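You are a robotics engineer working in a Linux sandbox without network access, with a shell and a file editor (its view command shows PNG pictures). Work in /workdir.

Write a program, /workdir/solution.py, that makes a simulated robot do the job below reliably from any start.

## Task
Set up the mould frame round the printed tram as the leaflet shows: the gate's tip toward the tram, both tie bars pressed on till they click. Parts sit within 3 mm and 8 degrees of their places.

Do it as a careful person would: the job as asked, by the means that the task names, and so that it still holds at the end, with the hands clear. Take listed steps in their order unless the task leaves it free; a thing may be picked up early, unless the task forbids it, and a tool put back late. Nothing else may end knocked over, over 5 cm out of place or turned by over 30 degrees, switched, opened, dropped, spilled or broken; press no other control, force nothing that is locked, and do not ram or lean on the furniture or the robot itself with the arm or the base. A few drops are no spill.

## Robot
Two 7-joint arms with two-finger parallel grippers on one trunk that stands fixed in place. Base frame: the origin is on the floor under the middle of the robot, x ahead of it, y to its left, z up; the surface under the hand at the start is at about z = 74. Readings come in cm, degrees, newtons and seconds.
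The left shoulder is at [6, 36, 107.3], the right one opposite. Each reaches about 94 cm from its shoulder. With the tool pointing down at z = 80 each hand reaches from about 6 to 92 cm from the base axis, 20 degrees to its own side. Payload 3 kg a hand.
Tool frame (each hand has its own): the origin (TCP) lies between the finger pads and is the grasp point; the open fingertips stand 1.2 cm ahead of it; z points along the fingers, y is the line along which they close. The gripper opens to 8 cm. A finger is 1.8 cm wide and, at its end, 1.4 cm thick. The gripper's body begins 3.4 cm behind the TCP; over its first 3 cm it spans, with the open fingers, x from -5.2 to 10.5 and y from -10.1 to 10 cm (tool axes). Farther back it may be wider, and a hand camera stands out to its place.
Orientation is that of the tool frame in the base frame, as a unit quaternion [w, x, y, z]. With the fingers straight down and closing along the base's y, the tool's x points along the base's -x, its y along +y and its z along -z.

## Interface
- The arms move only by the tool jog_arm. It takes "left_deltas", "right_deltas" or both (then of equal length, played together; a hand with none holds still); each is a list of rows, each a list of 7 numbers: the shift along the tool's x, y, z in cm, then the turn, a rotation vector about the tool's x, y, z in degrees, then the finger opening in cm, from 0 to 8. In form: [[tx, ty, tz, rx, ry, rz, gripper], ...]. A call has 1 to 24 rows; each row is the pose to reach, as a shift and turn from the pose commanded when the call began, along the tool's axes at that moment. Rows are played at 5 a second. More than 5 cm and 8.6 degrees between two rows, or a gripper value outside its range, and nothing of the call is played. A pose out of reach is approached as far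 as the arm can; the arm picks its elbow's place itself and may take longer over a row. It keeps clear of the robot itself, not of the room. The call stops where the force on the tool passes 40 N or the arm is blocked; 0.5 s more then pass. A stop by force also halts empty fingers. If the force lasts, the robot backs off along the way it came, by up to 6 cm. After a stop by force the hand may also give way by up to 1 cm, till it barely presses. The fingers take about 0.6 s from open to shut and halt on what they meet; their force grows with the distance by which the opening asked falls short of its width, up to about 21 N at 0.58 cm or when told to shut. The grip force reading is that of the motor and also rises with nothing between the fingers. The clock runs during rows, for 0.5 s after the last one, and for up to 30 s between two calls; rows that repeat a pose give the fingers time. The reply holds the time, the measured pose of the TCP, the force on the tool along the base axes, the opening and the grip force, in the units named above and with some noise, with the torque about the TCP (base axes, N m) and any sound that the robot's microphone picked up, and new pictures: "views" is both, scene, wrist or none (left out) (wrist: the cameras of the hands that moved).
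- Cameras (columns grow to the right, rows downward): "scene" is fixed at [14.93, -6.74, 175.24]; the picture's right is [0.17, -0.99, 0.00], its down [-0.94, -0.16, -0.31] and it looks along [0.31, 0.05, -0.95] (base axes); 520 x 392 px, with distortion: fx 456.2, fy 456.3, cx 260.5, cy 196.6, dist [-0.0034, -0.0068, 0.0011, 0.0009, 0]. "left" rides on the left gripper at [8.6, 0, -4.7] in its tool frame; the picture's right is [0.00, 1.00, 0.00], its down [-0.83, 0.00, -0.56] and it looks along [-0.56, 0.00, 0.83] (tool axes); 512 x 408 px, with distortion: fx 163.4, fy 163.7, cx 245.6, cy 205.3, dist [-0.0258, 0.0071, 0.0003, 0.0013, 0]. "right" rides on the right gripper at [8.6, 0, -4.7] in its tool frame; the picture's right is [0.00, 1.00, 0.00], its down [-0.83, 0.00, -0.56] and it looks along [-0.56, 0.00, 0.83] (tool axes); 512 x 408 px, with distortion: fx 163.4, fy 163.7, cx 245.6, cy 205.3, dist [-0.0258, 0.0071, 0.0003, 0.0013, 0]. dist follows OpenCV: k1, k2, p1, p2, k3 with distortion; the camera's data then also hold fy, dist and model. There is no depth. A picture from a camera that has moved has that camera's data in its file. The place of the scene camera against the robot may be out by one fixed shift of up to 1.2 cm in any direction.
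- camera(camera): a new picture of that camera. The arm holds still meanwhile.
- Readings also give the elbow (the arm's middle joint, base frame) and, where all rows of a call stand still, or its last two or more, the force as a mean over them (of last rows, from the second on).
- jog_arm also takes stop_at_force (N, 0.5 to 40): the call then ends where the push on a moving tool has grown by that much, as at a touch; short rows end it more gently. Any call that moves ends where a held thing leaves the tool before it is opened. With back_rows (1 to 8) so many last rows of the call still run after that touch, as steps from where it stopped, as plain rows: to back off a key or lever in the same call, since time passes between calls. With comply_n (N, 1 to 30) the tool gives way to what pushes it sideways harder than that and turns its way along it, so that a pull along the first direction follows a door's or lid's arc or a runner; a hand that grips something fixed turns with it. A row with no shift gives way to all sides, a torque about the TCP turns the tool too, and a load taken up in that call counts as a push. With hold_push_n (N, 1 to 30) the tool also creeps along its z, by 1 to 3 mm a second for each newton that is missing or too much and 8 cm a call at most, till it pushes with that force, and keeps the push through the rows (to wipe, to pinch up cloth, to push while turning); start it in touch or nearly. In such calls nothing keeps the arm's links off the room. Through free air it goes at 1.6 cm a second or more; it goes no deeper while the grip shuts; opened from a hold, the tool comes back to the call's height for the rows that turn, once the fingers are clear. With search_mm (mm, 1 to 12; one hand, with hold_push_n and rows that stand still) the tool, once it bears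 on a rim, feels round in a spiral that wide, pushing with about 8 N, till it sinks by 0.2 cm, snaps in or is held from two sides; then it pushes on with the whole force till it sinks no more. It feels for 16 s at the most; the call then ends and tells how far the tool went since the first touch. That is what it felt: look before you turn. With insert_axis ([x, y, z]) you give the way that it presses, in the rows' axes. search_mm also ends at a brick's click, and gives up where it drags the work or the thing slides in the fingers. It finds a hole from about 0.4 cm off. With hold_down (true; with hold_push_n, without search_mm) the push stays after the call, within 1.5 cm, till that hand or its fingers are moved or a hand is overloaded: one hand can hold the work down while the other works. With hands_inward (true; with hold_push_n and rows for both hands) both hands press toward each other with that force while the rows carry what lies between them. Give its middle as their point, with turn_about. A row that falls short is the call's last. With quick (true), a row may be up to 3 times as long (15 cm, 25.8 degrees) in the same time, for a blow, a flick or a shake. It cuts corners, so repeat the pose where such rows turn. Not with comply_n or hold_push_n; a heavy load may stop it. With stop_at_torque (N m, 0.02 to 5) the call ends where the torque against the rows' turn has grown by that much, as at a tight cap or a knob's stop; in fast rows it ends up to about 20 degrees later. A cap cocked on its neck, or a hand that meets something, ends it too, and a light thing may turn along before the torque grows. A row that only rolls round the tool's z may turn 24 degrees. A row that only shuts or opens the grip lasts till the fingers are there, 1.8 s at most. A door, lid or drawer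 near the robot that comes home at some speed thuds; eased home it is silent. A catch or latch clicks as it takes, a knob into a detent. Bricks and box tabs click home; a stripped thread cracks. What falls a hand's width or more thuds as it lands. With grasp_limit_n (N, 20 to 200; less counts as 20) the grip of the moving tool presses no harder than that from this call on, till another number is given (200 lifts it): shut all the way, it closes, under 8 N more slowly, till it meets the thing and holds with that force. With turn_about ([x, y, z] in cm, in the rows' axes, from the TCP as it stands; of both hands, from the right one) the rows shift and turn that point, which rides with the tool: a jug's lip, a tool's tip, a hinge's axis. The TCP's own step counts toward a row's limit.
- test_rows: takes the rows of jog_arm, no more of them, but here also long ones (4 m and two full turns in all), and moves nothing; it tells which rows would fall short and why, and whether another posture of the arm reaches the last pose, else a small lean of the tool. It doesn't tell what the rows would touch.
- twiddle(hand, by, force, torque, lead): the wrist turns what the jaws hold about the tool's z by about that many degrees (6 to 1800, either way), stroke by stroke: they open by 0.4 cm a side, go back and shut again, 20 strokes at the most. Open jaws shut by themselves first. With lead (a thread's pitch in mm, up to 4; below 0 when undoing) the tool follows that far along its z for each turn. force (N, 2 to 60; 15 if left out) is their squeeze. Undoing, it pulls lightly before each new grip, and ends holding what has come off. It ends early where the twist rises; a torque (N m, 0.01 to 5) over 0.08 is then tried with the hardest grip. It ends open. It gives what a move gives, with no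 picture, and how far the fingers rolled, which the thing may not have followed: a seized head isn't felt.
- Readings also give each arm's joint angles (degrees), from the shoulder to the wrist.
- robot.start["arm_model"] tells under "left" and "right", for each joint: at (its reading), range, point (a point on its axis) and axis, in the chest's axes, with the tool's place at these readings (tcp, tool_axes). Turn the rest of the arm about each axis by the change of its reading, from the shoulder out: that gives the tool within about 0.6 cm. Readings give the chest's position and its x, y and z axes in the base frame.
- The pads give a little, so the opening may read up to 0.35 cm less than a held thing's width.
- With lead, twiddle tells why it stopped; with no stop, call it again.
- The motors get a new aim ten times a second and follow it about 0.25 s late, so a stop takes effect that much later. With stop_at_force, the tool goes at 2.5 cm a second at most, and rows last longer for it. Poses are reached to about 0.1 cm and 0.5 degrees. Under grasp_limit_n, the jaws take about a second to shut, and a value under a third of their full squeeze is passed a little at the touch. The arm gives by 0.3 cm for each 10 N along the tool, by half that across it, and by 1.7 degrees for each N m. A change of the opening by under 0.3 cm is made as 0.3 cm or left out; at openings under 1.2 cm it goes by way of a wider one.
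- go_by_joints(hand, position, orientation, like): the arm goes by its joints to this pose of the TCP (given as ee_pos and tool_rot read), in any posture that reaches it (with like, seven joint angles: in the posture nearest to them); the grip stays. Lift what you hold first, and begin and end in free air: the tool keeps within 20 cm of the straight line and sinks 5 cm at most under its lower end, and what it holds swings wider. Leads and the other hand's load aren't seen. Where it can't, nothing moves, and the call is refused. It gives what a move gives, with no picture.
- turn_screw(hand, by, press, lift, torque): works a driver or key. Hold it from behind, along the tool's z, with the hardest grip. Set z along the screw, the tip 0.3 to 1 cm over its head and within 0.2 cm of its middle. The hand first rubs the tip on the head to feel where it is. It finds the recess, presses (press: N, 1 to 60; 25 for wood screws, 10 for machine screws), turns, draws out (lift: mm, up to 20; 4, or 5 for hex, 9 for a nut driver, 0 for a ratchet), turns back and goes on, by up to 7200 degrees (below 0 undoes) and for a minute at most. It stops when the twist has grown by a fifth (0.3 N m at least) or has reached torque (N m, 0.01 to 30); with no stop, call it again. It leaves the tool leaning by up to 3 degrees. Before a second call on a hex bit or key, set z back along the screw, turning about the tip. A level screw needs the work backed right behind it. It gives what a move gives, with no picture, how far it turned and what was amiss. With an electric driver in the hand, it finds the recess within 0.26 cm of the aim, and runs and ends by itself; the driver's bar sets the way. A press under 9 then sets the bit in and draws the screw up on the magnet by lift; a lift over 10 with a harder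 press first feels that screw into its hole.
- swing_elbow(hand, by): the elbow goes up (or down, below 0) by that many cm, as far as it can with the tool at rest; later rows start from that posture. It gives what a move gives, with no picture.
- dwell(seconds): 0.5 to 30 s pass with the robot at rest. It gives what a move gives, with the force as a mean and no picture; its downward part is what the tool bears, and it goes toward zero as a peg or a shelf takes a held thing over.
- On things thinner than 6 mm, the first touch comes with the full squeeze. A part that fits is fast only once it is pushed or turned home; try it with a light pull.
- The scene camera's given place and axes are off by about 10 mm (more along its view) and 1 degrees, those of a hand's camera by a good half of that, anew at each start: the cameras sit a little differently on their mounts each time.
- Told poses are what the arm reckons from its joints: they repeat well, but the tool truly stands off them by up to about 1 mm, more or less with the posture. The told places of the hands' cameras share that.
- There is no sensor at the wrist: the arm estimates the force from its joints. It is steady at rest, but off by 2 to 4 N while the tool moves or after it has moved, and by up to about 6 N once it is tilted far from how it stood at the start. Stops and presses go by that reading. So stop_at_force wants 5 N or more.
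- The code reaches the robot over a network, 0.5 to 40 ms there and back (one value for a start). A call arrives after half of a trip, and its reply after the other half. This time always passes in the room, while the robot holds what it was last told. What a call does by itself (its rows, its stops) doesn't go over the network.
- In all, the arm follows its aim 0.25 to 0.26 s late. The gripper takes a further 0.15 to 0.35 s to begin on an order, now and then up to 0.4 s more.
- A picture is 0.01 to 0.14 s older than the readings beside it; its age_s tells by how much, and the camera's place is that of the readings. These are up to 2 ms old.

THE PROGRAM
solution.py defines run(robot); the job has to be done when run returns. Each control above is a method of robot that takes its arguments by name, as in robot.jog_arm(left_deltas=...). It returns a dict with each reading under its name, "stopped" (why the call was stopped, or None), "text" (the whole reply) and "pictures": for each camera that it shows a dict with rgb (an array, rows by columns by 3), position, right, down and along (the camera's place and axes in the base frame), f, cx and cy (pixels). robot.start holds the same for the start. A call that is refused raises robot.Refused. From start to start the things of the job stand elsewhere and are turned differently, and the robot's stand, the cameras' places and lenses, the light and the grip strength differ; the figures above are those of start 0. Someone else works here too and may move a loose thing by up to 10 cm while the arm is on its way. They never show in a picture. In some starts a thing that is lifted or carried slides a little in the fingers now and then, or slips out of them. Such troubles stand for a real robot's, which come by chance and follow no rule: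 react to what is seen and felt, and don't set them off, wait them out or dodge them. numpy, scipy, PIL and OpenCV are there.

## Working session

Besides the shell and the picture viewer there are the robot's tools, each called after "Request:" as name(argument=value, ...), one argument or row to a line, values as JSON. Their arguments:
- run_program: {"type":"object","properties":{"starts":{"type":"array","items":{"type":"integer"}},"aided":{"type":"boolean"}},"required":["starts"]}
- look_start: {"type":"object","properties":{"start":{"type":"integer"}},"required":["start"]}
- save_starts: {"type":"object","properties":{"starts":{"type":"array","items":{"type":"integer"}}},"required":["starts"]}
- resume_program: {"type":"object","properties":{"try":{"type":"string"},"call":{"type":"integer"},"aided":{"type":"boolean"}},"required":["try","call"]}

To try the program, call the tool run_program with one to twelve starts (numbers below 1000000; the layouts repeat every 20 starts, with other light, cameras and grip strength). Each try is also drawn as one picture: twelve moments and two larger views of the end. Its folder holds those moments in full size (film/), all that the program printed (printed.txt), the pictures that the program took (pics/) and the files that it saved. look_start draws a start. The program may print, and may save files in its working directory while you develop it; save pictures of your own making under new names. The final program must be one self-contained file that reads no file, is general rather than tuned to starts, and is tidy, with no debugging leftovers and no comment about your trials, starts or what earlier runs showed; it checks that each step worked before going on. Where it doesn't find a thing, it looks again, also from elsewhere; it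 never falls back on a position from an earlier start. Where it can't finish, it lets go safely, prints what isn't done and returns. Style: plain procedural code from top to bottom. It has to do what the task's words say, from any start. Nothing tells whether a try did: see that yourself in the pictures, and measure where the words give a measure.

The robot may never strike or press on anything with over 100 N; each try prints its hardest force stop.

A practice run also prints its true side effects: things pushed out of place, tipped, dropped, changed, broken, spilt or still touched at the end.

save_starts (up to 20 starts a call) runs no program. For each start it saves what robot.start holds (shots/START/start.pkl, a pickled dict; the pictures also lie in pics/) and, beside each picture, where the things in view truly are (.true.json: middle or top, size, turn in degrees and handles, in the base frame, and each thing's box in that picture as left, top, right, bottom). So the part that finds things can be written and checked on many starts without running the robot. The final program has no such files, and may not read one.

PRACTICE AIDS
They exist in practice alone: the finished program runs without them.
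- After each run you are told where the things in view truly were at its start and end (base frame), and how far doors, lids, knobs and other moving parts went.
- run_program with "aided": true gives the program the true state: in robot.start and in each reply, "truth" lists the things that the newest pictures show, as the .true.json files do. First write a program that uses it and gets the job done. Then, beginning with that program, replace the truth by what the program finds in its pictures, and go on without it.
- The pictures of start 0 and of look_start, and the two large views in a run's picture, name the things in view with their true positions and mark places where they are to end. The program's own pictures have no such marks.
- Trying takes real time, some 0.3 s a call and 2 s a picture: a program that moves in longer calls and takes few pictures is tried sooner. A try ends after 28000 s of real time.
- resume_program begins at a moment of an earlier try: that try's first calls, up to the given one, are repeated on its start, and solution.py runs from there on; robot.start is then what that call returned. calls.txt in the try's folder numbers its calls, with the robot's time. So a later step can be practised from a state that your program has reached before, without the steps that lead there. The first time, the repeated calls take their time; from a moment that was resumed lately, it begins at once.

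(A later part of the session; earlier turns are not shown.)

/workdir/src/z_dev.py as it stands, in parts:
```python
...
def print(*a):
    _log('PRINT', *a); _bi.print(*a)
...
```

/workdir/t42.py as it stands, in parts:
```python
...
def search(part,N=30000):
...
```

```bash
cd /workdir; cat src/c_lying.py src/d_room.py
```

```text
# ---------------------------------------------------------------- finding a part that may lie any way up

RESTS = [np.eye(4), turn("x", 90), turn("x", -90), turn("x", 180), turn("y", 90), turn("y", -90)]
LOOK_ALIKE = {  # moves of a part about its centre that hardly change its outline
    "bed": [turn("z", 180), *(shift(z=-0.58) @ turn(axis, 180) for axis in "xy")],
    "cone": RESTS[1:], "tram": RESTS[1:4], "gate": RESTS[1:4], "tie bar": RESTS[1:4],
    "long wall": [shift(1.2), shift(-1.2)], "short wall": [shift(1.2), shift(-1.2), turn("y", 90)],
}
WALL_FLIP = shift(z=WALL) @ turn("x", 180)
MARKS = {  # dark spots on a part, each with a plain spot near it and the way that both face
    "tram": [[(x, 0, 2.11), (x + 0.7, 0, 2.11), (0, 0, 1)] for x in (-1.4, 0, 1.4)]
    + [[(x, y, 1.28), (x, y, 0.6), (0, y, 0)] for x in (-1.8, -0.9, 0, 0.9, 1.8) for y in (-1, 1)],
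    "tie bar": [[(x, 0, 0), (0.65 * x, 0, 0), (0, 0, -1)] for x in (-LONG_SLOT, LONG_SLOT)],
}


def rest_of(pose):
    """The number of the rest that a pose is nearest to."""
    return int(np.argmax([rest[2, :3] @ pose[2, :3] for rest in RESTS]))


def centre(thing):
    return apply(thing.pose, SHAPES[thing.kind].middle)


def levelled(thing, most=180, rest=None):
    """The pose of a thing without its slant from a rest, if that is no more than so many degrees."""
    up = thing.pose[:3, :3] @ RESTS[rest_of(thing.pose) if rest is None else rest][2, :3]
    slant = Rotation.align_vectors([0, 0, 1], up)[0].as_rotvec(degrees=True)
    if np.linalg.norm(slant) > most:
        return thing.pose
    return from_row([*centre(thing), *slant]) @ shift(*-centre(thing)) @ thing.pose


def resting(thing):
    return levelled(thing, 2.5)


def heights_of(thing):
    """How high the corners of a thing are over the table."""
    return apply(thing.pose, SHAPES[thing.kind].corners)[:, 2] - TABLE


def grounded(thing):
    """The resting pose of a thing, without the errors of sight that raise it off the table or sink it in."""
    lowest = heights_of(make_thing(thing.kind, resting(thing))).min()
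    return shift(z=-lowest * (lowest < 0.3)) @ resting(thing)


def colour_cloud(kind, views, others, middle, extent):
    """A grid of points over the table, and how surely all the views that show each see a part's colour there."""
    cell = np.clip(SHAPES[kind].radius / 9, 0.2, 0.3)
    steps = np.arange(-extent, extent, cell)
    heights = np.arange(TABLE, TABLE + 8 + 1.5 * SHAPES[kind].radius, cell)
    grid = np.stack(np.meshgrid(middle[0] + steps, middle[1] + steps, heights, indexing="ij"), -1)
    plane = grid.reshape(len(steps), -1, 3)
    shown, colours = [], []
    for view in views:
        area, pixels = view.area.copy(), project(view, plane)
        for thing in others:
            if COLOURS[thing.kind] == COLOURS[kind]:
                area[ndimage.binary_dilation(silhouette(view, SHAPES[thing.kind].solids, thing.pose), iterations=2)] = 0
        shown.append(sample(area, pixels, cv2.INTER_NEAREST) > 0)
        colours.append(sample(colour_map(view, "lying wall" if "wall" in kind else kind), pixels))
    likely = (np.multiply(shown, colours) > 0.1).sum(0) >= 2
    for view, open_to_view in zip(views, shown):
        open_to_view[likely] &= ~hidden(plane[likely], camera_pose(view)[:3, 3], others)
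    sure = np.where(shown, colours, 1).min(0) * likely * (np.sum(shown, 0) >= 2)
    return grid, sure.reshape(grid.shape[:3])


def cloud_rays(points, views, random):
    """The origins and directions of some rays, spread evenly over the pictures, that pass through points."""
    eyes, targets = [], []
    for view in views:
        _, spread = np.unique((project(view, points) / 2).round(), axis=0, return_index=True)
        targets += list(random.permutation(points[spread])[:60])
        eyes += [camera_pose(view)[:3, 3]] * (len(targets) - len(eyes))
    return np.array(eyes), unit(np.subtract(targets, eyes))


def cloud_poses(kind, views, others, middle, extent, count):
    """Poses at which a part best fills its colour cloud and accounts for it, found by letting random guesses climb."""
    grid, sure = colour_cloud(kind, views, others, middle, extent)
    if sure.sum() < 12:
        return []
    shape, random = SHAPES[kind], np.random.default_rng(0)
    skin = random.choice(shape.skin, 120) - shape.middle
    half = (shape.high - shape.low) / 2
    inner, halo = skin * (1 - 0.15 / half), skin + 0.7 * unit(skin * (abs(skin) / half) ** 4 / half ** 2)
    corners = box(*np.c_[-half, half].ravel())
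    eyes, rays = cloud_rays(grid[sure > sure.max() / 2], views, random)

    def merit(places, turns):
        def seen(points):
            cells = (places[:, None] + points @ axes.transpose(0, 2, 1) - grid[0, 0, 0]) / (grid[0, 0, 1, 2] - TABLE)
            return ndimage.map_coordinates(sure, cells.T, order=1).mean(0)

        axes = turns.as_matrix()
        start, way = (places[:, None] - eyes) @ axes, rays @ axes + 1e-9
        middle_at, through = start / way, (half + 0.1) / abs(way)
        hit = (middle_at - through).max(2) < (middle_at + through).min(2)
        near = (start ** 2).sum(2) - (start * way).sum(2) ** 2 < (shape.radius + 1) ** 2
        return seen(inner) - 0.4 * seen(halo) + 0.6 * ((hit.sum(1) + 1) / (near.sum(1) + 2) - 1)

    places = random.choice(grid.reshape(-1, 3), 3000, p=sure.ravel() / sure.sum())
    turns = Rotation.from_euler("z", random.uniform(0, 7, (3000, 1)))
    turns *= Rotation.from_matrix(random.choice(RESTS, 3000)[:, :3, :3])
    scores = merit(places, turns)
    for step in np.geomspace(1, 0.1, 60):
        keep = np.argsort(-scores)[:max(int(0.93 * len(scores)), 150)]
        places, turns, scores = places[keep], turns[keep], scores[keep]
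        new_places = places + random.normal(0, 0.15 * step * shape.radius, places.shape)
        new_turns = Rotation.from_rotvec(random.normal(0, 0.3 * step, places.shape)) * turns
        new_scores = merit(new_places, new_turns)
        better = new_scores > scores
        places[better], turns[better], scores[better] = new_places[better], new_turns[better], new_scores[better]
    poses, taken = [], []
    for best in np.argsort(-scores):
        pose = from_row([*places[best], *turns[best].as_rotvec(degrees=True)])
        outline = apply(pose, corners)
        fresh = all(np.linalg.norm(outline[:, None] - other, axis=2).min(1).max() > 1 for other in taken)
        if fresh and scores[best] > 0:
            poses.append(pose @ shift(*-shape.middle))
            taken.append(outline)
    return poses[:count]


def mark_match(thing, views):
    """Above zero where the marks of a part show where they should, below zero where they do not."""
    darkness = []
    for view, (mark, plain, normal) in itertools.product(views, MARKS.get(thing.kind, ())):
        points = apply(thing.pose, np.array([mark, plain], float))
        pixels = project(view, points)[None]
        facing = unit(camera_pose(view)[:3, 3] - points[0]) @ thing.pose[:3, :3] @ normal
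        if facing > 0.45 and sample(view.area, pixels, cv2.INTER_NEAREST).all():
            darkness.append(1 - np.divide(*sample(view.image, pixels)[0].mean(1) + 1))
    return np.clip(np.mean(darkness) - 0.1, -0.2, 0.2) if darkness else 0.0


def poised(thing, heights):
    """Whether a part touches what is under it on all sides of its centre."""
    points = apply(thing.pose, SHAPES[thing.kind].skin)
    touching = points[points[:, 2] < TABLE + heights[map_cells(points)] + 0.25] - centre(thing)
    return len(touching) > 0 and (touching @ lathe(0, 0, (1, 0)).T).max(0).min() > -0.3


def sunk(thing, others):
    """How deep a part would reach into the table, the base or the parts on it."""
    points = apply(thing.pose, SHAPES[thing.kind].skin)
    depths = [TABLE - points[:, 2].min()]
    for other in others:
        if other.kind != "block" and apart(other.pose, thing.pose) < 20:
            local = apply(inverse(other.pose), points)
            depths += [-(local @ faces[:, :3].T + faces[:, 3]).max(1).min() for faces in SHAPES[other.kind].planes]
    return max(depths)


def free_fit(kind, pose, views, others, heights):
    """Fits a part from a rough pose, both as it is and lying level on what is under it. Returns the better."""
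    results = []
    for free in (1, 0):
        thing = make_thing(kind, pose @ turn("z", bearing(pose[2]) * (kind == "cone")))
        if not free:
            thing.pose = levelled(thing)
            points = apply(thing.pose, SHAPES[kind].skin)
            thing.pose = shift(z=TABLE + np.median(heights[map_cells(points)]) - points[:, 2].min()) @ thing.pose
        for scale, reaches in ((1, (5, 4, 3)), (0.3, (2, 1.5))):
            spread = scale * np.array([1, 1, 0.1 + free, 10 * free, 10 * free, 10])
            thing.pose, support = fit(thing, views, others, spread, reaches, shift(*centre(thing)))
        likelihood = 0.03 * (not free) + 0.15 * poised(thing, heights) - 0.2 - max(sunk(thing, others) - 0.25, 0)
        if thing.pose[2, 2] > 0.4:  # the bed's pockets add edges that are less clear than its outline
            likelihood += {"bed": 0.16, "gate": 0}.get(kind, 0.04)
        merit = support + mark_match(thing, views) + likelihood
        thing.score = merit * np.sqrt(max(colour_match(thing, views, others), 0))
        results.append(thing)
    return max(results, key=lambda thing: thing.score)


def find_lying(guess, views, others):
    """The best match, with a score, for a part that close views should show near a pose, whichever way it lies."""
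    kind, shape = guess.kind, SHAPES[guess.kind]
    heights = widen(paint(job.surroundings, others), 0.3)
    poses = [guess.pose, *cloud_poses(kind, views, others, centre(guess), shape.radius + 4, 6)]
    poses += [others[0].pose @ place for place in PLACES[kind] if apart(others[0].pose @ place, guess.pose) < 12]
    twins, found = [thing for thing in others if thing.kind == kind], []
    for _ in range(3):
        found += [free_fit(kind, pose, views, others, heights) for pose in poses]
        best = max(found, key=lambda thing: thing.score - any(overlap(thing, twin) for twin in twins))
        poses = [best.pose @ shift(*shape.middle) @ step @ shift(*-shape.middle)
                 for step in [np.eye(4), *LOOK_ALIKE[kind]]]
    if "wall" in kind and best.pose[2, 2] < 0:
        best.pose = best.pose @ WALL_FLIP
    if kind == "cone" and rest_of(best.pose) == 0:  # any turn fits; that of the base lines the grasps up with the frame
        best.pose = best.pose @ turn("z", bearing((inverse(best.pose) @ others[0].pose)[:3, 0]))
    return best


def corner_cut(view, wall, x, z):
    """How much of the corner at (x, z) is missing from a wall, or None if the view does not show it well."""
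    outline = ConvexHull(project(view, apply(wall.pose, SHAPES[wall.kind].corners))).equations
    steps = np.linspace(-0.25, 0.25, 40)
    disc = np.array([(a, 0, b) for a in steps for b in steps if np.hypot(a, b) < 0.25])
    inward = -0.7 * np.sign([x, 0, z - 1])
    spots = [x, 0, z] + inward * np.array([(0, 0, 0), (1, 0, 0), (0, 0, 1), (1, 0, 1), (-1, 0, -1)])
    pixels = project(view, apply(wall.pose, spots[:, None] + disc))
    blue = sample(view.image[..., 2] - view.image[..., 0], pixels, cv2.INTER_CUBIC)
    inside, outside = np.median(blue[3:], axis=1)
    lack = ((pixels @ outline[:, :2].T + outline[:, 2]).max(-1) < 0).mean(1) - (blue > (inside + outside) / 2).mean(1)
    clear = sample(view.area, pixels, cv2.INTER_NEAREST).all() and inside > outside + 25 and abs(lack).max() < 0.3
    return lack[0] - lack[1:3].mean() if clear else None


def right_way_up(wall, views, others):
    """The pose of a wall, flipped if need be: the corners of its foot are cut, those of its top are sharp."""
    doubts = []
    for view in views:
        seen = make_thing(wall.kind, fit(wall, [view], others, (0.2, 0.2, 0.1, 0.5, 0.5, 1), (4, 3, 2, 1.5))[0])
        cuts = {0: [], WALL: []}
        for x, z in itertools.product(SHAPES[wall.kind].corners[[0, -1], 0], cuts):
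            in_sight = not hidden(apply(seen.pose, np.array([[x, 0, z]])), camera_pose(view)[:3, 3], others)[0]
            if in_sight and (cut := corner_cut(view, seen, x, z)) is not None:
                cuts[z].append(cut)
        doubts += [top - foot for foot, top in itertools.product(*cuts.values())]
    return wall.pose @ WALL_FLIP if doubts and np.median(doubts) > 0.05 * wall.pose[2, 2] else wall.pose


# ---------------------------------------------------------------- room for the hand

CELL, MAP_CORNER, MAP_SIZE = 0.1, np.array([15.0, -65.0]), (900, 1300)
MARGINS = (0.1, 0.2, 0.4, 0.8)
SQUEEZE = 6.5  # the cost of going by the bare surroundings, whose map is about 1 cm too wide
CROWDING = (SQUEEZE, 4.0, 1.5, 0.3, 0.0)


def stereo_points(view, neighbours):
    """Points above the table on which a view and its neighbours agree, found by sweeping a level plane."""
    def straighten(source):
        fx, fy, cx, cy, *distortion = source.lens
        matrix = np.array([[fx, 0, cx], [0, fy, cy], [0, 0, 1]])
        grey = cv2.GaussianBlur(source.image.mean(2), (0, 0), 0.8)
        grey = cv2.undistort(np.where(source.area > 0, grey, -1e4).astype(np.float32), matrix, np.array(distortion))
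        return grey, camera_pose(source)[:3, :3] @ np.linalg.inv(matrix), camera_pose(source)[:3, 3]

    def mean(image):
        return cv2.blur(image, (9, 9))

    grey, rays, eye = straighten(view)
    spread = np.sqrt(np.maximum(mean(grey ** 2) - mean(grey) ** 2, 1))
    others = [straighten(source) for source in neighbours]
    drops = 1 / np.linspace(1 / (eye[2] - TABLE + 2), 1 / 11, 110)
    scores = np.ones((len(drops), *grey.shape), np.float32)
    for score, drop in zip(scores, drops):
        for other, other_rays, other_eye in others:
            warp = np.linalg.inv(other_rays) @ (rays - np.outer(eye - other_eye, rays[2]) / drop)
            moved = cv2.warpPerspective(other, warp, grey.shape[::-1], borderValue=-1e4,
                                        flags=cv2.INTER_LINEAR | cv2.WARP_INVERSE_MAP)
            likeness = mean(grey * moved) - mean(grey) * mean(moved)
            variance = (spread ** 2 + mean(moved ** 2) - mean(moved) ** 2) / 2
            np.minimum(score, np.where(mean(moved) > 0, likeness / np.maximum(variance, 1), 0), out=score)
    level, best = scores.argmax(0), scores.max(0)
    scores[abs(np.arange(len(drops), dtype=np.int16)[:, None, None] - level.astype(np.int16)) < 8] = 0
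    sure = (best > 0.8) & (best > scores.max(0) + 0.1) & (spread > 4) & (mean(grey) > 0)
    agreeing = sum(np.roll(sure, step, (0, 1)) & (abs(np.roll(level, step, (0, 1)) - level) < 3)
                   for step in np.ndindex(5, 5))
    rows, columns = np.nonzero(sure & (agreeing > 14))
    directions = np.c_[columns, rows, np.ones(len(rows))] @ rays.T
    points = eye - directions * (drops[level[rows, columns]] / directions[:, 2])[:, None]
    return points[(directions[:, 2] < -0.2) & (points[:, 2] > TABLE + 1.5)]


def map_cells(points):
    cells = ((points[..., :2] - MAP_CORNER) / CELL).round().astype(int)
    return tuple(np.clip(cells, 0, np.array(MAP_SIZE) - 1).T)


def cells_under(thing):
    return map_cells(apply(thing.pose, SHAPES[thing.kind].skin))


def paint(heights, things):
    """Raises a height map to the tops of things."""
    heights = heights.copy()
    solids = [apply(thing.pose, solid) for thing in things for solid in SHAPES[thing.kind].solids]
    layer = np.zeros(MAP_SIZE, np.float32)
    for solid in sorted(solids, key=lambda solid: solid[:, 2].max()):
        outline = ((solid[:, :2] - MAP_CORNER) / CELL * 16)[:, ::-1].astype(np.int32)
        cv2.fillConvexPoly(layer, cv2.convexHull(outline), float(solid[:, 2].max() - TABLE), cv2.LINE_8, 4)
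    return np.maximum(heights, layer)


def widen(heights, margin):
    size = 2 * round(margin / CELL) + 1
    return cv2.dilate(heights, cv2.getStructuringElement(cv2.MORPH_ELLIPSE, (size, size)))


def map_surroundings(points, views, things):
    """The heights of whatever stands about and is none of the known things, and where the mat lies."""
    axes = [corner + 0.5 * (np.arange(size // 5) + 0.4) for corner, size in zip(MAP_CORNER, MAP_SIZE)]
    grid = np.stack(np.meshgrid(*axes, [TABLE], indexing="ij"), -1)[:, :, 0]
    mat = cv2.resize(colour_at("mat", grid, views, things), MAP_SIZE[::-1]) > 0.6
    known = widen(paint(np.zeros(MAP_SIZE, np.float32), things), 2.0) > 0
    _, which, counts = np.unique((points / 1.2).round(), axis=0, return_inverse=True, return_counts=True)
    points = points[(counts[which.ravel()] > 5) & ~(mat | known)[map_cells(points)]]
    heights = np.zeros(MAP_SIZE, np.float32)
    np.maximum.at(heights, map_cells(points), points[:, 2] - TABLE)
    heights = cv2.morphologyEx(heights, cv2.MORPH_CLOSE, np.ones((31, 31), np.uint8))
    boards = cv2.morphologyEx(heights * (heights > 9), cv2.MORPH_CLOSE, np.ones((1, 131), np.uint8))
    heights = np.maximum(heights, boards)
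    patches, _ = ndimage.label(cv2.erode(mat.astype(np.uint8), np.ones((11, 11), np.uint8)))
    largest = patches == np.argmax(np.bincount(patches.ravel())[1:]) + 1
    mat = cv2.fillConvexPoly(np.zeros(MAP_SIZE, np.uint8), cv2.convexHull(cv2.findNonZero(largest.astype(np.uint8))), 1)
    return np.maximum(widen(heights, 0.2), widen(heights * (heights > 9), 0.8)), mat > 0


def make_room(things):
    """Height maps of everything: a bare one, then one widened by each of the margins."""
    bare = paint(-widen(-job.surroundings, 1.0), things)
    heights = paint(job.surroundings, things)
    return [widen(bare, MARGINS[0])] + [widen(heights, margin) for margin in MARGINS]


def crowding(room, tool, opening, load=()):
    """The cost of how close the hand and its load come to anything at a pose, or on the way straight down to it."""
    def clear(heights, points):
        return (points[:, 2] - TABLE - heights[map_cells(points)]).min() >= 0.1

    parts, least = [FINGER_SKIN + np.sign(FINGER_SKIN) * [0, opening / 2, 0], BODY_SKIN, *load], np.inf
    if clear(room[0], apply(tool, np.vstack([part[::23] for part in parts]))):
        points = apply(tool, np.vstack(parts))
        for cost, heights in zip(CROWDING, room):
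            if not clear(heights, points):
                break
            least = cost
    return least
```

Request:
run_program(
  starts=[300,301,302,303,304,305,306,307,308,309],
)

```text
start 300: the program ran to its end; ended at 619 s after 408 calls; force stops 0; side effects: none; picture: runs/040_start300/film.png
truly, at the start (base frame, cm): parting bed middle [66.2, -24.2, 75.1], turned -96.0 degrees; printed tram middle [60.8, 2.5, 75.1], turned 73.0 degrees; pouring gate middle [67.8, -6.8, 74.9], turned 36.0 degrees; locating cone middle [58.8, -12.8, 74.8], turned -63.0 degrees; locating cone middle [40.1, -16.6, 74.8], turned 0.0 degrees; locating cone middle [48.1, -21.7, 74.8], turned -35.0 degrees; long mould wall middle [47.7, 20.3, 77.3], turned -62.0 degrees; long mould wall middle [43.6, 18.2, 77.3], turned -62.0 degrees; short mould wall middle [39.5, 16.0, 77.3], turned -62.0 degrees; short mould wall middle [35.5, 13.9, 77.3], turned -62.0 degrees; tie bar middle [66.0, 24.0, 74.6], turned -35.0 degrees; tie bar middle [41.5, -10.3, 74.6], turned -24.0 degrees; dust filter middle [51.8, -35.5, 75.0], turned 90.0 degrees; filter housing middle [61.8, -41.5, 76.0], turned -95.0 degrees; green plug middle [55.2, 40.7, 74.7], turned -90.0 degrees; filter fan middle [44.8, -42.0, 75.0], turned -78.0 degrees
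truly, at the end (base frame, cm): parting bed middle [52.8, 0.0, 76.3], turned -90.0 degrees; printed tram middle [52.9, 0.6, 77.4], turned 90.0 degrees; pouring gate middle [52.8, -4.0, 77.2], turned -90.0 degrees; locating cone middle [54.7, -2.8, 77.6], turned -75.0 degrees; locating cone middle [51.0, 4.7, 77.6], turned 17.0 degrees; locating cone middle [54.6, 4.7, 77.6], turned -8.0 degrees; long mould wall middle [56.0, 0.0, 77.7], turned -90.0 degrees; long mould wall middle [49.7, 0.0, 77.7], turned -90.0 degrees; short mould wall middle [52.8, 7.3, 77.7], turned 180.0 degrees; short mould wall middle [52.8, -7.2, 77.7], turned 180.0 degrees; tie bar middle [52.8, 7.3, 81.1], turned 90.0 degrees; tie bar middle [52.8, -7.2, 81.1], turned -90.0 degrees; filter chassis middle [51.8, -57.0, 75.0], turned -90.0 degrees; filter fan middle [44.8, -42.0, 75.0], turned -78.0 degrees
The mould frame is set up.

start 301: the program ran to its end; ended at 529 s after 372 calls; force stops 0; side effects: none; picture: runs/040_start301/film.png
truly, at the start (base frame, cm): parting bed middle [39.7, 8.8, 75.1], turned 15.0 degrees; printed tram middle [58.5, -16.5, 75.1], turned -91.0 degrees; pouring gate middle [39.1, -14.6, 74.9], turned -40.0 degrees; locating cone middle [69.2, -2.9, 74.8], turned -120.0 degrees; locating cone middle [54.3, -18.5, 74.8], turned -7.0 degrees; locating cone middle [42.0, -3.9, 74.8], turned 21.0 degrees; long mould wall middle [61.4, 26.8, 77.3], turned -123.0 degrees; long mould wall middle [57.6, 29.3, 77.3], turned -123.0 degrees; short mould wall middle [53.7, 31.8, 77.3], turned -123.0 degrees; short mould wall middle [49.8, 34.3, 77.3], turned -123.0 degrees; tie bar middle [40.2, 20.6, 74.6], turned 126.0 degrees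; tie bar middle [58.9, -7.0, 74.6], turned 166.0 degrees; slotted block middle [55.6, 30.6, 74.9], turned -123.0 degrees; green plug middle [55.2, 50.7, 74.7], turned -90.0 degrees; green lead middle [43.6, 54.0, 74.3]; green plug middle [55.2, 57.3, 74.7], turned -90.0 degrees
truly, at the end (base frame, cm): parting bed middle [52.8, 10.0, 76.3], turned -90.0 degrees; printed tram middle [52.8, 10.6, 77.4], turned -90.0 degrees; pouring gate middle [52.8, 5.9, 77.2], turned -90.0 degrees; locating cone middle [54.7, 7.2, 77.6], turned -159.0 degrees; locating cone middle [54.6, 14.7, 77.6], turned -6.0 degrees; long mould wall middle [56.0, 10.0, 77.7], turned -90.0 degrees; long mould wall middle [49.6, 10.0, 77.7], turned -90.0 degrees; short mould wall middle [52.8, 17.2, 77.7], turned 0.0 degrees; short mould wall middle [52.8, 2.8, 77.7], turned 180.0 degrees; tie bar middle [52.8, 17.2, 81.1], turned -90.0 degrees; tie bar middle [52.8, 2.8, 81.1], turned 90.0 degrees; filter chassis middle [51.8, -47.0, 75.0], turned -90.0 degrees; green plug middle [55.2, 57.3, 74.7], turned -90.0 degrees; green plug middle [55.2, 50.7, 74.7], turned -90.0 degrees
The mould frame is set up.

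start 302: the program ran to its end; ended at 685 s after 459 calls; force stops 0; side effects: none; picture: runs/040_start302/film.png
truly, at the start (base frame, cm): parting bed middle [76.3, -19.8, 75.1], turned -87.0 degrees; printed tram middle [65.3, -21.3, 75.1], turned 10.0 degrees; pouring gate middle [44.5, -23.1, 74.9], turned 34.0 degrees; locating cone middle [48.8, -3.3, 74.8], turned -118.0 degrees; locating cone middle [52.6, 4.1, 74.8], turned -6.0 degrees; locating cone middle [72.7, 3.9, 74.8], turned -101.0 degrees; long mould wall middle [62.5, 17.2, 77.3], turned -100.0 degrees; long mould wall middle [58.0, 18.0, 77.3], turned -100.0 degrees; short mould wall middle [53.4, 18.8, 77.3], turned -100.0 degrees; short mould wall middle [48.9, 19.6, 77.3], turned -100.0 degrees; tie bar middle [86.9, 16.2, 74.6], turned -119.0 degrees; tie bar middle [71.2, 9.7, 74.6], turned 59.0 degrees; slotted block middle [55.7, 18.4, 74.9], turned -100.0 degrees; dust filter middle [61.8, -40.5, 75.0], turned 90.0 degrees; green lead middle [53.6, 39.0, 74.3]; green plug middle [65.2, 35.7, 74.7], turned -90.0 degrees
truly, at the end (base frame, cm): parting bed middle [62.8, -4.9, 76.3], turned -90.0 degrees; printed tram middle [62.8, -4.3, 77.4], turned -90.0 degrees; pouring gate middle [62.8, -8.9, 77.2], turned -90.0 degrees; locating cone middle [61.0, -0.3, 77.6], turned -114.0 degrees; locating cone middle [64.6, -0.2, 77.6], turned 51.0 degrees; locating cone middle [64.7, -7.7, 77.6], turned -45.0 degrees; long mould wall middle [59.6, -5.0, 77.7], turned -90.0 degrees; long mould wall middle [66.0, -4.9, 77.7], turned -90.0 degrees; short mould wall middle [62.8, -12.2, 77.7], turned 180.0 degrees; short mould wall middle [62.8, 2.3, 77.7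], turned 0.0 degrees; tie bar middle [62.8, 2.3, 81.1], turned -90.0 degrees; tie bar middle [62.8, -12.2, 81.1], turned 90.0 degrees; yellow lead middle [53.6, 54.0, 74.3]; red lead middle [53.5, 69.0, 74.3]; filter fan middle [54.8, -47.0, 75.0], turned -78.0 degrees
bed: it is not where it was seen
The mould frame is set up.

start 303: the program ran to its end; ended at 655 s after 441 calls; force stops 0; side effects: none; picture: runs/040_start303/film.png
truly, at the start (base frame, cm): parting bed middle [66.5, -17.7, 75.1], turned 33.0 degrees; printed tram middle [53.0, -16.1, 75.1], turned -103.0 degrees; pouring gate middle [64.2, -1.6, 75.2], turned -34.0 degrees; locating cone middle [48.5, -3.6, 74.8], turned 154.0 degrees; locating cone middle [70.0, 1.8, 74.8], turned 106.0 degrees; locating cone middle [47.0, -0.1, 74.8], turned 128.0 degrees; long mould wall middle [55.2, 23.1, 77.3], turned -67.0 degrees; long mould wall middle [51.0, 21.3, 77.3], turned -67.0 degrees; short mould wall middle [46.7, 19.5, 77.3], turned -67.0 degrees; short mould wall middle [42.5, 17.6, 77.3], turned -67.0 degrees; tie bar middle [73.7, 11.6, 74.6], turned 175.0 degrees; tie bar middle [43.9, 6.9, 74.6], turned -65.0 degrees; slotted block middle [48.9, 20.4, 74.9], turned -67.0 degrees; dust filter middle [56.8, -35.5, 75.0], turned 90.0 degrees; filter housing middle [66.8, -41.5, 76.0], turned -95.0 degrees; filter fan middle [49.8, -42.0, 75.0], turned -78.0 degrees
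truly, at the end (base frame, cm): parting bed middle [57.8, 0.0, 76.3], turned -90.0 degrees; printed tram middle [57.7, 0.6, 77.4], turned -90.0 degrees; pouring gate middle [57.8, -4.0, 77.2], turned -90.0 degrees; locating cone middle [59.7, -2.8, 77.6], turned 157.0 degrees; locating cone middle [59.6, 4.7, 77.6], turned 133.0 degrees; long mould wall middle [54.7, 0.0, 77.7], turned -90.0 degrees; long mould wall middle [60.9, 0.0, 77.7], turned -90.0 degrees; short mould wall middle [57.8, 7.3, 77.7], turned 0.0 degrees; short mould wall middle [57.8, -7.2, 77.7], turned 180.0 degrees; tie bar middle [57.8, 7.3, 81.1], turned -90.0 degrees; tie bar middle [57.8, -7.2, 81.1], turned -90.0 degrees; filter fan middle [49.8, -42.0, 75.0], turned -78.0 degrees; filter chassis middle [56.8, -57.0, 75.0], turned -90.0 degrees
The mould frame is set up.

start 304: the program ran to its end; ended at 639 s after 423 calls; force stops 0; side effects: none; picture: runs/040_start304/film.png
truly, at the start (base frame, cm): parting bed middle [56.5, -10.7, 75.1], turned 90.0 degrees; printed tram middle [36.5, -22.2, 75.1], turned -129.0 degrees; pouring gate middle [36.9, -9.9, 74.9], turned 22.0 degrees; locating cone middle [32.2, -9.4, 74.8], turned 92.0 degrees; locating cone middle [39.9, -28.0, 74.8], turned 131.0 degrees; locating cone middle [54.7, -0.1, 74.8], turned 109.0 degrees; long mould wall middle [49.2, 29.6, 77.3], turned -59.0 degrees; long mould wall middle [45.3, 27.2, 77.3], turned -59.0 degrees; short mould wall middle [41.4, 24.8, 77.3], turned -59.0 degrees; short mould wall middle [37.4, 22.4, 77.3], turned -59.0 degrees; tie bar middle [61.4, 33.2, 74.6], turned -14.0 degrees; tie bar middle [38.4, 0.0, 74.6], turned 13.0 degrees; slotted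 block middle [43.3, 26.0, 74.9], turned -59.0 degrees; green plug middle [50.2, 45.7, 74.7], turned -90.0 degrees; green lead middle [38.6, 49.0, 74.3]; green plug middle [50.2, 52.3, 74.7], turned -90.0 degrees
truly, at the end (base frame, cm): parting bed middle [47.8, 5.0, 76.3], turned -90.0 degrees; printed tram middle [47.8, 5.7, 77.4], turned -89.0 degrees; locating cone middle [49.6, 9.8, 77.6], turned 147.0 degrees; locating cone middle [49.7, 2.3, 77.6], turned 13.0 degrees; long mould wall middle [44.6, 5.0, 77.7], turned -90.0 degrees; long mould wall middle [50.9, 5.0, 77.7], turned -90.0 degrees; short mould wall middle [47.8, -2.2, 77.7], turned 0.0 degrees; short mould wall middle [47.8, 12.2, 77.7], turned 0.0 degrees; tie bar middle [47.8, -2.2, 81.1], turned -90.0 degrees; tie bar middle [47.8, 12.2, 81.1], turned 90.0 degrees; yellow lead middle [38.5, 64.0, 74.3]; green lead middle [38.6, 49.0, 74.3]; filter chassis middle [46.8, -52.0, 75.0], turned -90.0 degrees; yellow plug middle [50.1, 60.7, 74.7], turned -90.0 degrees; yellow plug middle [50.1, 67.3, 74.7], turned -90.0 degrees; red lead middle [38.5, 79.0, 74.3]
cone: it lies otherwise than it seemed to
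The mould frame is set up.

start 305: the program ran to its end; ended at 588 s after 401 calls; force stops 0; side effects: none; picture: runs/040_start305/film.png
truly, at the start (base frame, cm): parting bed middle [55.2, -15.8, 75.1], turned -76.0 degrees; printed tram middle [35.3, -28.1, 75.1], turned 42.0 degrees; pouring gate middle [38.7, 5.8, 74.9], turned 137.0 degrees; locating cone middle [35.5, -22.5, 74.8], turned -78.0 degrees; locating cone middle [34.1, -17.9, 74.8], turned -119.0 degrees; locating cone middle [41.0, -7.6, 74.8], turned 15.0 degrees; long mould wall middle [54.1, 26.0, 77.3], turned -101.0 degrees; long mould wall middle [49.5, 26.8, 77.3], turned -101.0 degrees; short mould wall middle [45.0, 27.7, 77.3], turned -101.0 degrees; short mould wall middle [40.5, 28.6, 77.3], turned -101.0 degrees; tie bar middle [39.2, 14.1, 74.6], turned 29.0 degrees; tie bar middle [62.5, 33.8, 74.6], turned -109.0 degrees; slotted block middle [47.3, 27.3, 74.9], turned -101.0 degrees; green plug middle [55.2, 45.7, 74.7], turned -90.0 degrees; mould leaflet middle [82.1, 2.7, 87.3], turned -83.0 degrees; dust filter middle [51.8, -30.5, 75.0], turned 90.0 degrees
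truly, at the end (base frame, cm): parting bed middle [52.8, 5.0, 76.3], turned -90.0 degrees; printed tram middle [52.8, 5.6, 77.4], turned 90.0 degrees; pouring gate middle [52.7, 1.0, 77.2], turned -90.0 degrees; locating cone middle [54.6, 9.7, 77.6], turned -105.0 degrees; locating cone middle [54.7, 2.2, 77.6], turned -101.0 degrees; locating cone middle [51.0, 9.7, 77.6], turned 22.0 degrees; long mould wall middle [49.7, 5.0, 77.7], turned -90.0 degrees; long mould wall middle [56.0, 5.0, 77.7], turned -90.0 degrees; short mould wall middle [52.8, -2.2, 77.7], turned 0.0 degrees; short mould wall middle [52.8, 12.2, 77.7], turned 0.0 degrees; tie bar middle [52.8, -2.2, 81.1], turned 90.0 degrees; tie bar middle [52.8, 12.3, 81.1], turned -90.0 degrees; filter chassis middle [51.8, -52.0, 75.0], turned -90.0 degrees; filter fan middle [44.8, -37.0, 75.0], turned -78.0 degrees
The mould frame is set up.

start 306: the program ran to its end; ended at 775 s after 495 calls; force stops 1, the hardest at 40 N; side effects: none; picture: runs/040_start306/film.png
truly, at the start (base frame, cm): parting bed middle [58.2, -23.6, 75.1], turned 175.0 degrees; printed tram middle [39.5, -12.7, 75.1], turned -22.0 degrees; pouring gate middle [39.0, 6.2, 74.9], turned 101.0 degrees; locating cone middle [45.4, -18.3, 74.8], turned 117.0 degrees; locating cone middle [33.2, -3.6, 74.8], turned -6.0 degrees; locating cone middle [55.7, 8.2, 74.8], turned 122.0 degrees; long mould wall middle [55.6, 18.0, 77.3], turned -121.0 degrees; long mould wall middle [51.6, 20.3, 77.3], turned -121.0 degrees; short mould wall middle [47.7, 22.7, 77.3], turned -121.0 degrees; short mould wall middle [43.7, 25.0, 77.3], turned -121.0 degrees; tie bar middle [59.5, -4.2, 74.6],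 turned -2.0 degrees; tie bar middle [63.9, 10.1, 74.6], turned -171.0 degrees; filter housing middle [56.8, -41.5, 76.0], turned -95.0 degrees; dust filter middle [46.8, -35.5, 75.0], turned 90.0 degrees; slotted block middle [49.6, 21.5, 74.9], turned -121.0 degrees; mould leaflet middle [79.0, 3.6, 87.3], turned -88.0 degrees
truly, at the end (base frame, cm): parting bed middle [47.8, 0.0, 76.3], turned -90.0 degrees; printed tram middle [47.8, 0.6, 77.4], turned -90.0 degrees; locating cone middle [49.6, 4.7, 77.6], turned -19.0 degrees; locating cone middle [49.8, -2.8, 77.6], turned 39.0 degrees; long mould wall middle [50.9, 0.0, 77.7], turned -90.0 degrees; long mould wall middle [44.7, 0.0, 77.7], turned -90.0 degrees; short mould wall middle [47.8, 7.2, 77.7], turned 0.0 degrees; short mould wall middle [47.8, -7.2, 77.7], turned 0.0 degrees; tie bar middle [47.8, -7.2, 81.1], turned -90.0 degrees; tie bar middle [47.8, 7.2, 81.1], turned -90.0 degrees; yellow lead middle [38.6, 59.0, 74.3]; filter chassis middle [46.8, -57.0, 75.0], turned -90.0 degrees; red lead middle [38.5, 74.0, 74.3]; green lead middle [38.6, 44.0, 74.3]; yellow plug middle [50.1, 62.3, 74.7], turned -90.0 degrees; yellow plug middle [50.2, 55.7, 74.7], turned -90.0 degrees
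tie bar: it slipped out of the fingers
The mould frame is set up.

start 307: the program ran to its end; ended at 794 s after 503 calls; force stops 0; side effects: none; picture: runs/040_start307/film.png
truly, at the start (base frame, cm): parting bed middle [60.2, -18.4, 75.1], turned 55.0 degrees; printed tram middle [39.9, -11.6, 75.1], turned 98.0 degrees; pouring gate middle [34.6, -36.0, 74.9], turned -53.0 degrees; locating cone middle [39.5, 9.3, 74.8], turned 107.0 degrees; locating cone middle [35.8, -0.3, 74.8], turned 83.0 degrees; locating cone middle [47.5, -24.8, 74.8], turned 146.0 degrees; long mould wall middle [58.1, 22.6, 77.3], turned -69.0 degrees; long mould wall middle [53.8, 20.9, 77.3], turned -69.0 degrees; short mould wall middle [49.5, 19.2, 77.3], turned -69.0 degrees; short mould wall middle [45.2, 17.6, 77.3], turned -69.0 degrees; tie bar middle [58.6, 3.8, 74.6], turned 172.0 degrees; tie bar middle [29.6, 8.3, 74.6], turned -167.0 degrees; slotted block middle [51.7, 20.1, 74.9], turned -69.0 degrees; green plug middle [50.2, 35.7, 74.7], turned -90.0 degrees; green lead middle [38.6, 39.0, 74.3]; green plug middle [50.2, 42.3, 74.7], turned -90.0 degrees
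truly, at the end (base frame, cm): parting bed middle [47.8, -5.0, 76.3], turned -90.0 degrees; printed tram middle [47.7, -4.4, 77.4], turned -90.0 degrees; pouring gate middle [47.8, -9.0, 77.2], turned -90.0 degrees; locating cone middle [49.7, -7.8, 77.6], turned 95.0 degrees; locating cone middle [49.6, -0.3, 77.6], turned 54.0 degrees; locating cone middle [46.0, -0.3, 77.6], turned 179.0 degrees; long mould wall middle [44.7, -5.0, 77.7], turned -90.0 degrees; long mould wall middle [50.9, -5.0, 77.7], turned -90.0 degrees; short mould wall middle [47.8, 2.2, 77.7], turned 0.0 degrees; short mould wall middle [47.8, -12.2, 77.7], turned -180.0 degrees; tie bar middle [47.8, 2.2, 81.1], turned -90.0 degrees; tie bar middle [47.8, -12.2, 81.1], turned 90.0 degrees; yellow lead middle [38.6, 54.0, 74.3]; filter fan middle [39.8, -47.0, 75.0], turned -78.0 degrees; filter chassis middle [46.8, -62.0, 75.0], turned -90.0 degrees; yellow plug middle [50.2, 57.3, 74.7], turned -90.0 degrees
gate: the arm fell short of its aim
right arm: it found no way there; nothing moved
right arm: it found no way there; nothing moved
gate: the arm was stopped (stopped in row 2 (right hand): the arm was blocked (arm near the robot's body); the commanded pose is now the measured one)
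The mould frame is set up.

start 308: the program ran to its end; ended at 578 s after 386 calls; force stops 0; side effects: none; picture: runs/040_start308/film.png
truly, at the start (base frame, cm): parting bed middle [58.0, -17.7, 75.1], turned 89.0 degrees; printed tram middle [41.1, -16.7, 75.1], turned 74.0 degrees; pouring gate middle [29.5, -6.2, 74.9], turned -87.0 degrees; locating cone middle [41.3, 2.8, 74.8], turned -39.0 degrees; locating cone middle [28.7, -0.7, 74.8], turned -62.0 degrees; locating cone middle [29.9, -15.8, 74.8], turned -132.0 degrees; long mould wall middle [60.8, 26.6, 77.3], turned -68.0 degrees; long mould wall middle [56.6, 25.0, 77.3], turned -69.0 degrees; short mould wall middle [52.3, 23.3, 77.3], turned -69.0 degrees; short mould wall middle [48.0, 21.6, 77.3], turned -69.0 degrees; tie bar middle [33.8, 0.8, 74.6], turned 169.0 degrees; tie bar middle [34.6, 33.4, 74.6], turned -43.0 degrees; green plug middle [50.2, 40.7, 74.7], turned -90.0 degrees; slotted block middle [54.4, 24.1, 74.9], turned -69.0 degrees; mould leaflet middle [80.9, -4.2, 87.3], turned -87.0 degrees; green lead middle [38.6, 44.0, 74.3]
truly, at the end (base frame, cm): parting bed middle [47.8, 0.0, 76.3], turned -90.0 degrees; printed tram middle [47.8, 0.7, 77.4], turned 90.0 degrees; pouring gate middle [47.8, -4.0, 77.2], turned -90.0 degrees; locating cone middle [49.6, -2.7, 77.6], turned 47.0 degrees; locating cone middle [49.5, 4.7, 77.6], turned -178.0 degrees; long mould wall middle [44.7, 0.0, 77.7], turned -90.0 degrees; long mould wall middle [50.9, 0.0, 77.7], turned -90.0 degrees; short mould wall middle [47.8, 7.2, 77.7], turned -180.0 degrees; short mould wall middle [47.8, -7.3, 77.7], turned -180.0 degrees; tie bar middle [47.8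, -7.2, 81.1], turned 90.0 degrees; tie bar middle [47.8, 7.2, 81.1], turned 90.0 degrees; yellow lead middle [38.6, 59.0, 74.3]; filter chassis middle [46.8, -57.0, 75.0], turned -90.0 degrees; red lead middle [38.5, 74.0, 74.3]; green lead middle [38.6, 44.0, 74.3]; yellow plug middle [50.2, 62.3, 74.7], turned -90.0 degrees
The mould frame is set up.

start 309: the program ran to its end; ended at 667 s after 436 calls; force stops 0; side effects: none; picture: runs/040_start309/film.png
truly, at the start (base frame, cm): parting bed middle [61.8, -7.7, 75.1], turned 81.0 degrees; printed tram middle [51.5, -22.3, 75.1], turned 9.0 degrees; pouring gate middle [66.6, 13.9, 74.9], turned 173.0 degrees; locating cone middle [35.1, 0.5, 74.8], turned 86.0 degrees; locating cone middle [45.6, -1.9, 74.8], turned 104.0 degrees; locating cone middle [38.6, -12.2, 74.8], turned -52.0 degrees; long mould wall middle [55.9, 25.5, 77.3], turned -91.0 degrees; long mould wall middle [51.3, 25.6, 77.3], turned -91.0 degrees; short mould wall middle [46.7, 25.7, 77.3], turned -91.0 degrees; short mould wall middle [42.2, 25.9, 77.3], turned -91.0 degrees; tie bar middle [45.2, 13.1, 74.6], turned 171.0 degrees; tie bar middle [44.8, 35.5, 74.6], turned -170.0 degrees; green plug middle [55.2, 45.7, 74.7], turned -90.0 degrees; green lead middle [43.6, 49.0, 74.3]; green plug middle [55.2, 52.3, 74.7], turned -90.0 degrees; slotted block middle [49.1, 25.7, 74.9], turned -91.0 degrees
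truly, at the end (base frame, cm): parting bed middle [52.8, 5.0, 76.3], turned -90.0 degrees; printed tram middle [52.9, 5.5, 77.4], turned 90.0 degrees; pouring gate middle [52.8, 1.0, 77.2], turned -90.0 degrees; locating cone middle [54.6, 9.7, 77.6], turned 89.0 degrees; locating cone middle [54.7, 2.2, 77.6], turned 56.0 degrees; locating cone middle [51.1, 9.7, 77.6], turned -50.0 degrees; long mould wall middle [49.7, 5.0, 77.7], turned -90.0 degrees; long mould wall middle [55.9, 5.0, 77.7], turned -90.0 degrees; short mould wall middle [52.8, 12.2, 77.7], turned 0.0 degrees; short mould wall middle [52.8, -2.2, 77.8], turned 0.0 degrees; tie bar middle [52.8, 12.2, 81.1], turned -90.0 degrees; tie bar middle [52.8, -2.2, 81.1], turned -90.0 degrees; yellow lead middle [43.6, 64.0, 74.3]; green lead middle [43.6, 49.0, 74.3]; filter chassis middle [51.8, -52.0, 75.0], turned -90.0 degrees; green plug middle [55.2, 52.3, 74.7], turned -90.0 degrees
The mould frame is set up.
```

```bash
cd /workdir; ls runs/040_start307 runs/040_start307/film; ls runs/040_start307/pics | tail -8; sed -n 1,6p runs/040_start307/calls.txt | cut -c1-300; grep -n -i "go_by\|block\|stop" runs/040_start307/calls.txt | cut -c1-200 | sed -n 1,60p
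```

```text
runs/040_start307:
calls.txt
film
film.png
pics
printed.txt
solution.py

runs/040_start307/film:
00_0s.png
01_22s.png
02_61s.png
03_92s.png
04_137s.png
05_173s.png
06_261s.png
07_327s.png
08_450s.png
09_557s.png
10_726s.png
11_794s.png
525_left.json
525_left.png
528_left.json
528_left.png
533_left.json
533_left.png
537_left.json
537_left.png
1 2.6 s jog_arm
2 4.5 s jog_arm
3 4.5 s camera
4 5.5 s jog_arm
5 7.0 s jog_arm
6 7.0 s camera
74:74 113.9 s go_by_joints
93:93 148.6 s go_by_joints
121:121 212.2 s go_by_joints
271:271 432.1 s go_by_joints
290:290 468.4 s go_by_joints
410:410 645.4 s go_by_joints
471:471 744.1 s go_by_joints
```

View /workdir/runs/040_start307/film.png

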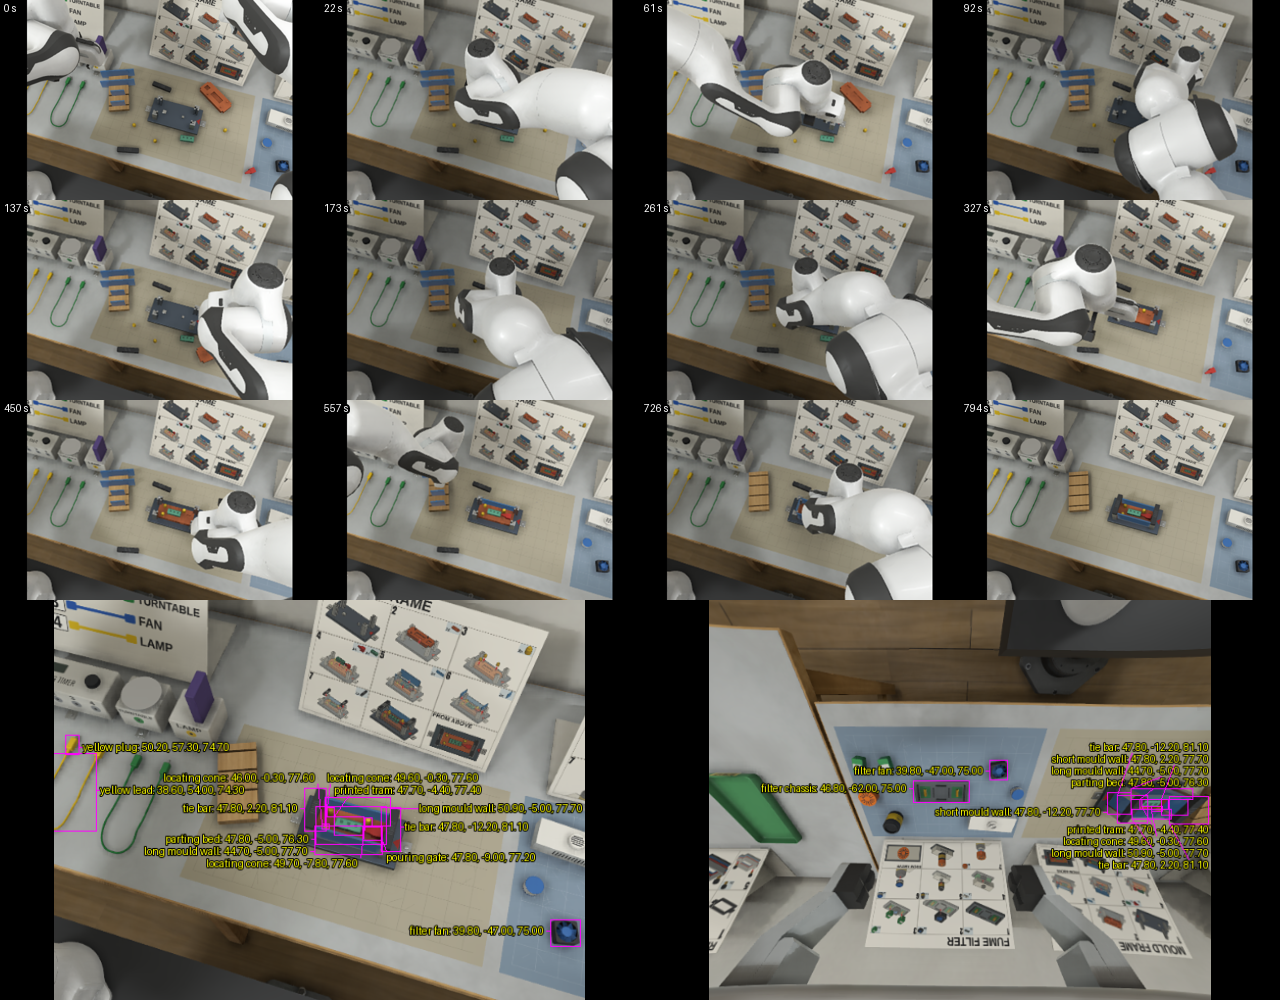

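```bash
cd /workdir; python - <<'E'
import re,glob,numpy as np
from scipy.spatial.transform import Rotation as R
for d in sorted(glob.glob('runs/0[23]*_*')):
    try: t=open(d+'/raw.txt').read()
    except: continue
    calls=re.split(r'\n(?=#\d+ )',t)
    for h,s in (('left',1),('right',-1)):
        rows=[]
        for c in calls:
            m=re.search(h+r'_joint angles: (\[.*?\])',c)
            if not m: continue
            J=np.array(eval(m.group(1))); p=np.array(eval(re.search(h+r'_ee_pos: (\[.*?\])',c).group(1)))
            q=np.array(eval(re.search(h+r'_tool_rot: (\[.*?\])',c).group(1)))
            ax=R.from_quat(np.roll(q,-1)).as_matrix()[:,2]
            ch=re.search(r'chest position: (\[.*?\])',c)
            ch=np.array(eval(ch.group(1))) if ch else np.array([0,0,107.3])
            arm=p-20.7*ax-ch-[6,36*s,0]; al=arm@ax; ac=np.linalg.norm(arm-al*ax)-8.8
            if J[3]>169: rows.append((c.split()[0],np.hypot(al,ac),J,p, 'out of reach' in c or 'blocked' in c))
        if rows:
            r=min(rows,key=lambda r:r[1])
            print(d[5:],h[0],len(rows),r[0],'span %.1f'%r[1],r[2].round().astype(int),r[3].round(1),'TROUBLE' if any(x[4] for x in rows) else '')
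E
```

```text
022_start65 r 1 #40 span 22.8 [  5  -7   8 171   4  15  -9] [ 36.9 -29.6  84.2] 
025_start26 l 3 #84 span 20.7 [  -2   -5   56  174   27   10 -153] [26.3 15.2 82. ] 
025_start27 l 2 #158 span 22.4 [  11   -2   28  172    6    9 -147] [30.3 17.1 82. ] 
031_start72 r 1 #207 span 23.7 [  34  -25  -25  169  -18   36 -129] [ 37.  -28.5  91.6] 
032_start28 l 4 #635 span 22.3 [  40  -19  -46  172  -14   30 -123] [34.5 33.6 86. ] 
032_start28 r 4 #191 span 22.5 [ 19 -13  26 171  16  21 -60] [ 29.9 -15.9  86. ] 
034_start104 r 9 #102 span 21.8 [ -2  -8  14 173   8  15  49] [ 36.1 -30.8  84. ] 
034_start105 r 5 #163 span 21.5 [  1 -14  18 173  13  20 -36] [ 35.3 -28.1  86. ] 
034_start112 r 1 #263 span 23.6 [  15  -24   -2  170   -2   34 -141] [ 37.  -28.5  91.6] 
035_start127 r 4 #476 span 20.4 [ -37  -20   47  174   37   25 -152] [ 35.1 -36.8  86. ] 
036_start128 l 4 #344 span 22.1 [  43  -20  -49  172  -17   30 -121] [34.5 33.4 86. ] 
036_start128 r 5 #110 span 22.6 [ 34 -12   7 172   4  21 -52] [ 29.9 -15.8  86. ] 
036_start137 r 3 #187 span 23.6 [-14 -11  26 170  14  20 -62] [ 38.2 -31.4  85.9] 
037_start205 r 3 #184 span 21.5 [ 55 -18 -51 172 -36  24  -3] [ 35.2 -28.   86. ] 
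037_start207 r 8 #242 span 20.5 [  36  -20  -49  173  -38   25 -104] [ 35.2 -36.8  86. ] TROUBLE
037_start212 r 1 #207 span 23.7 [  37  -26  -29  169  -22   36 -126] [ 37.  -28.6  91.5] 
038_start228 l 5 #1041 span 22.3 [  56  -27  -67  170  -34   34 -110] [34.5 33.4 86. ] 
038_start228 r 4 #111 span 22.5 [ 33 -12   9 172   5  20 -54] [ 29.9 -15.8  86. ] 
038_start236 l 1 #574 span 22.2 [ 11 -18   9 172   6  25  33] [35.3 26.1 87.9] 
```

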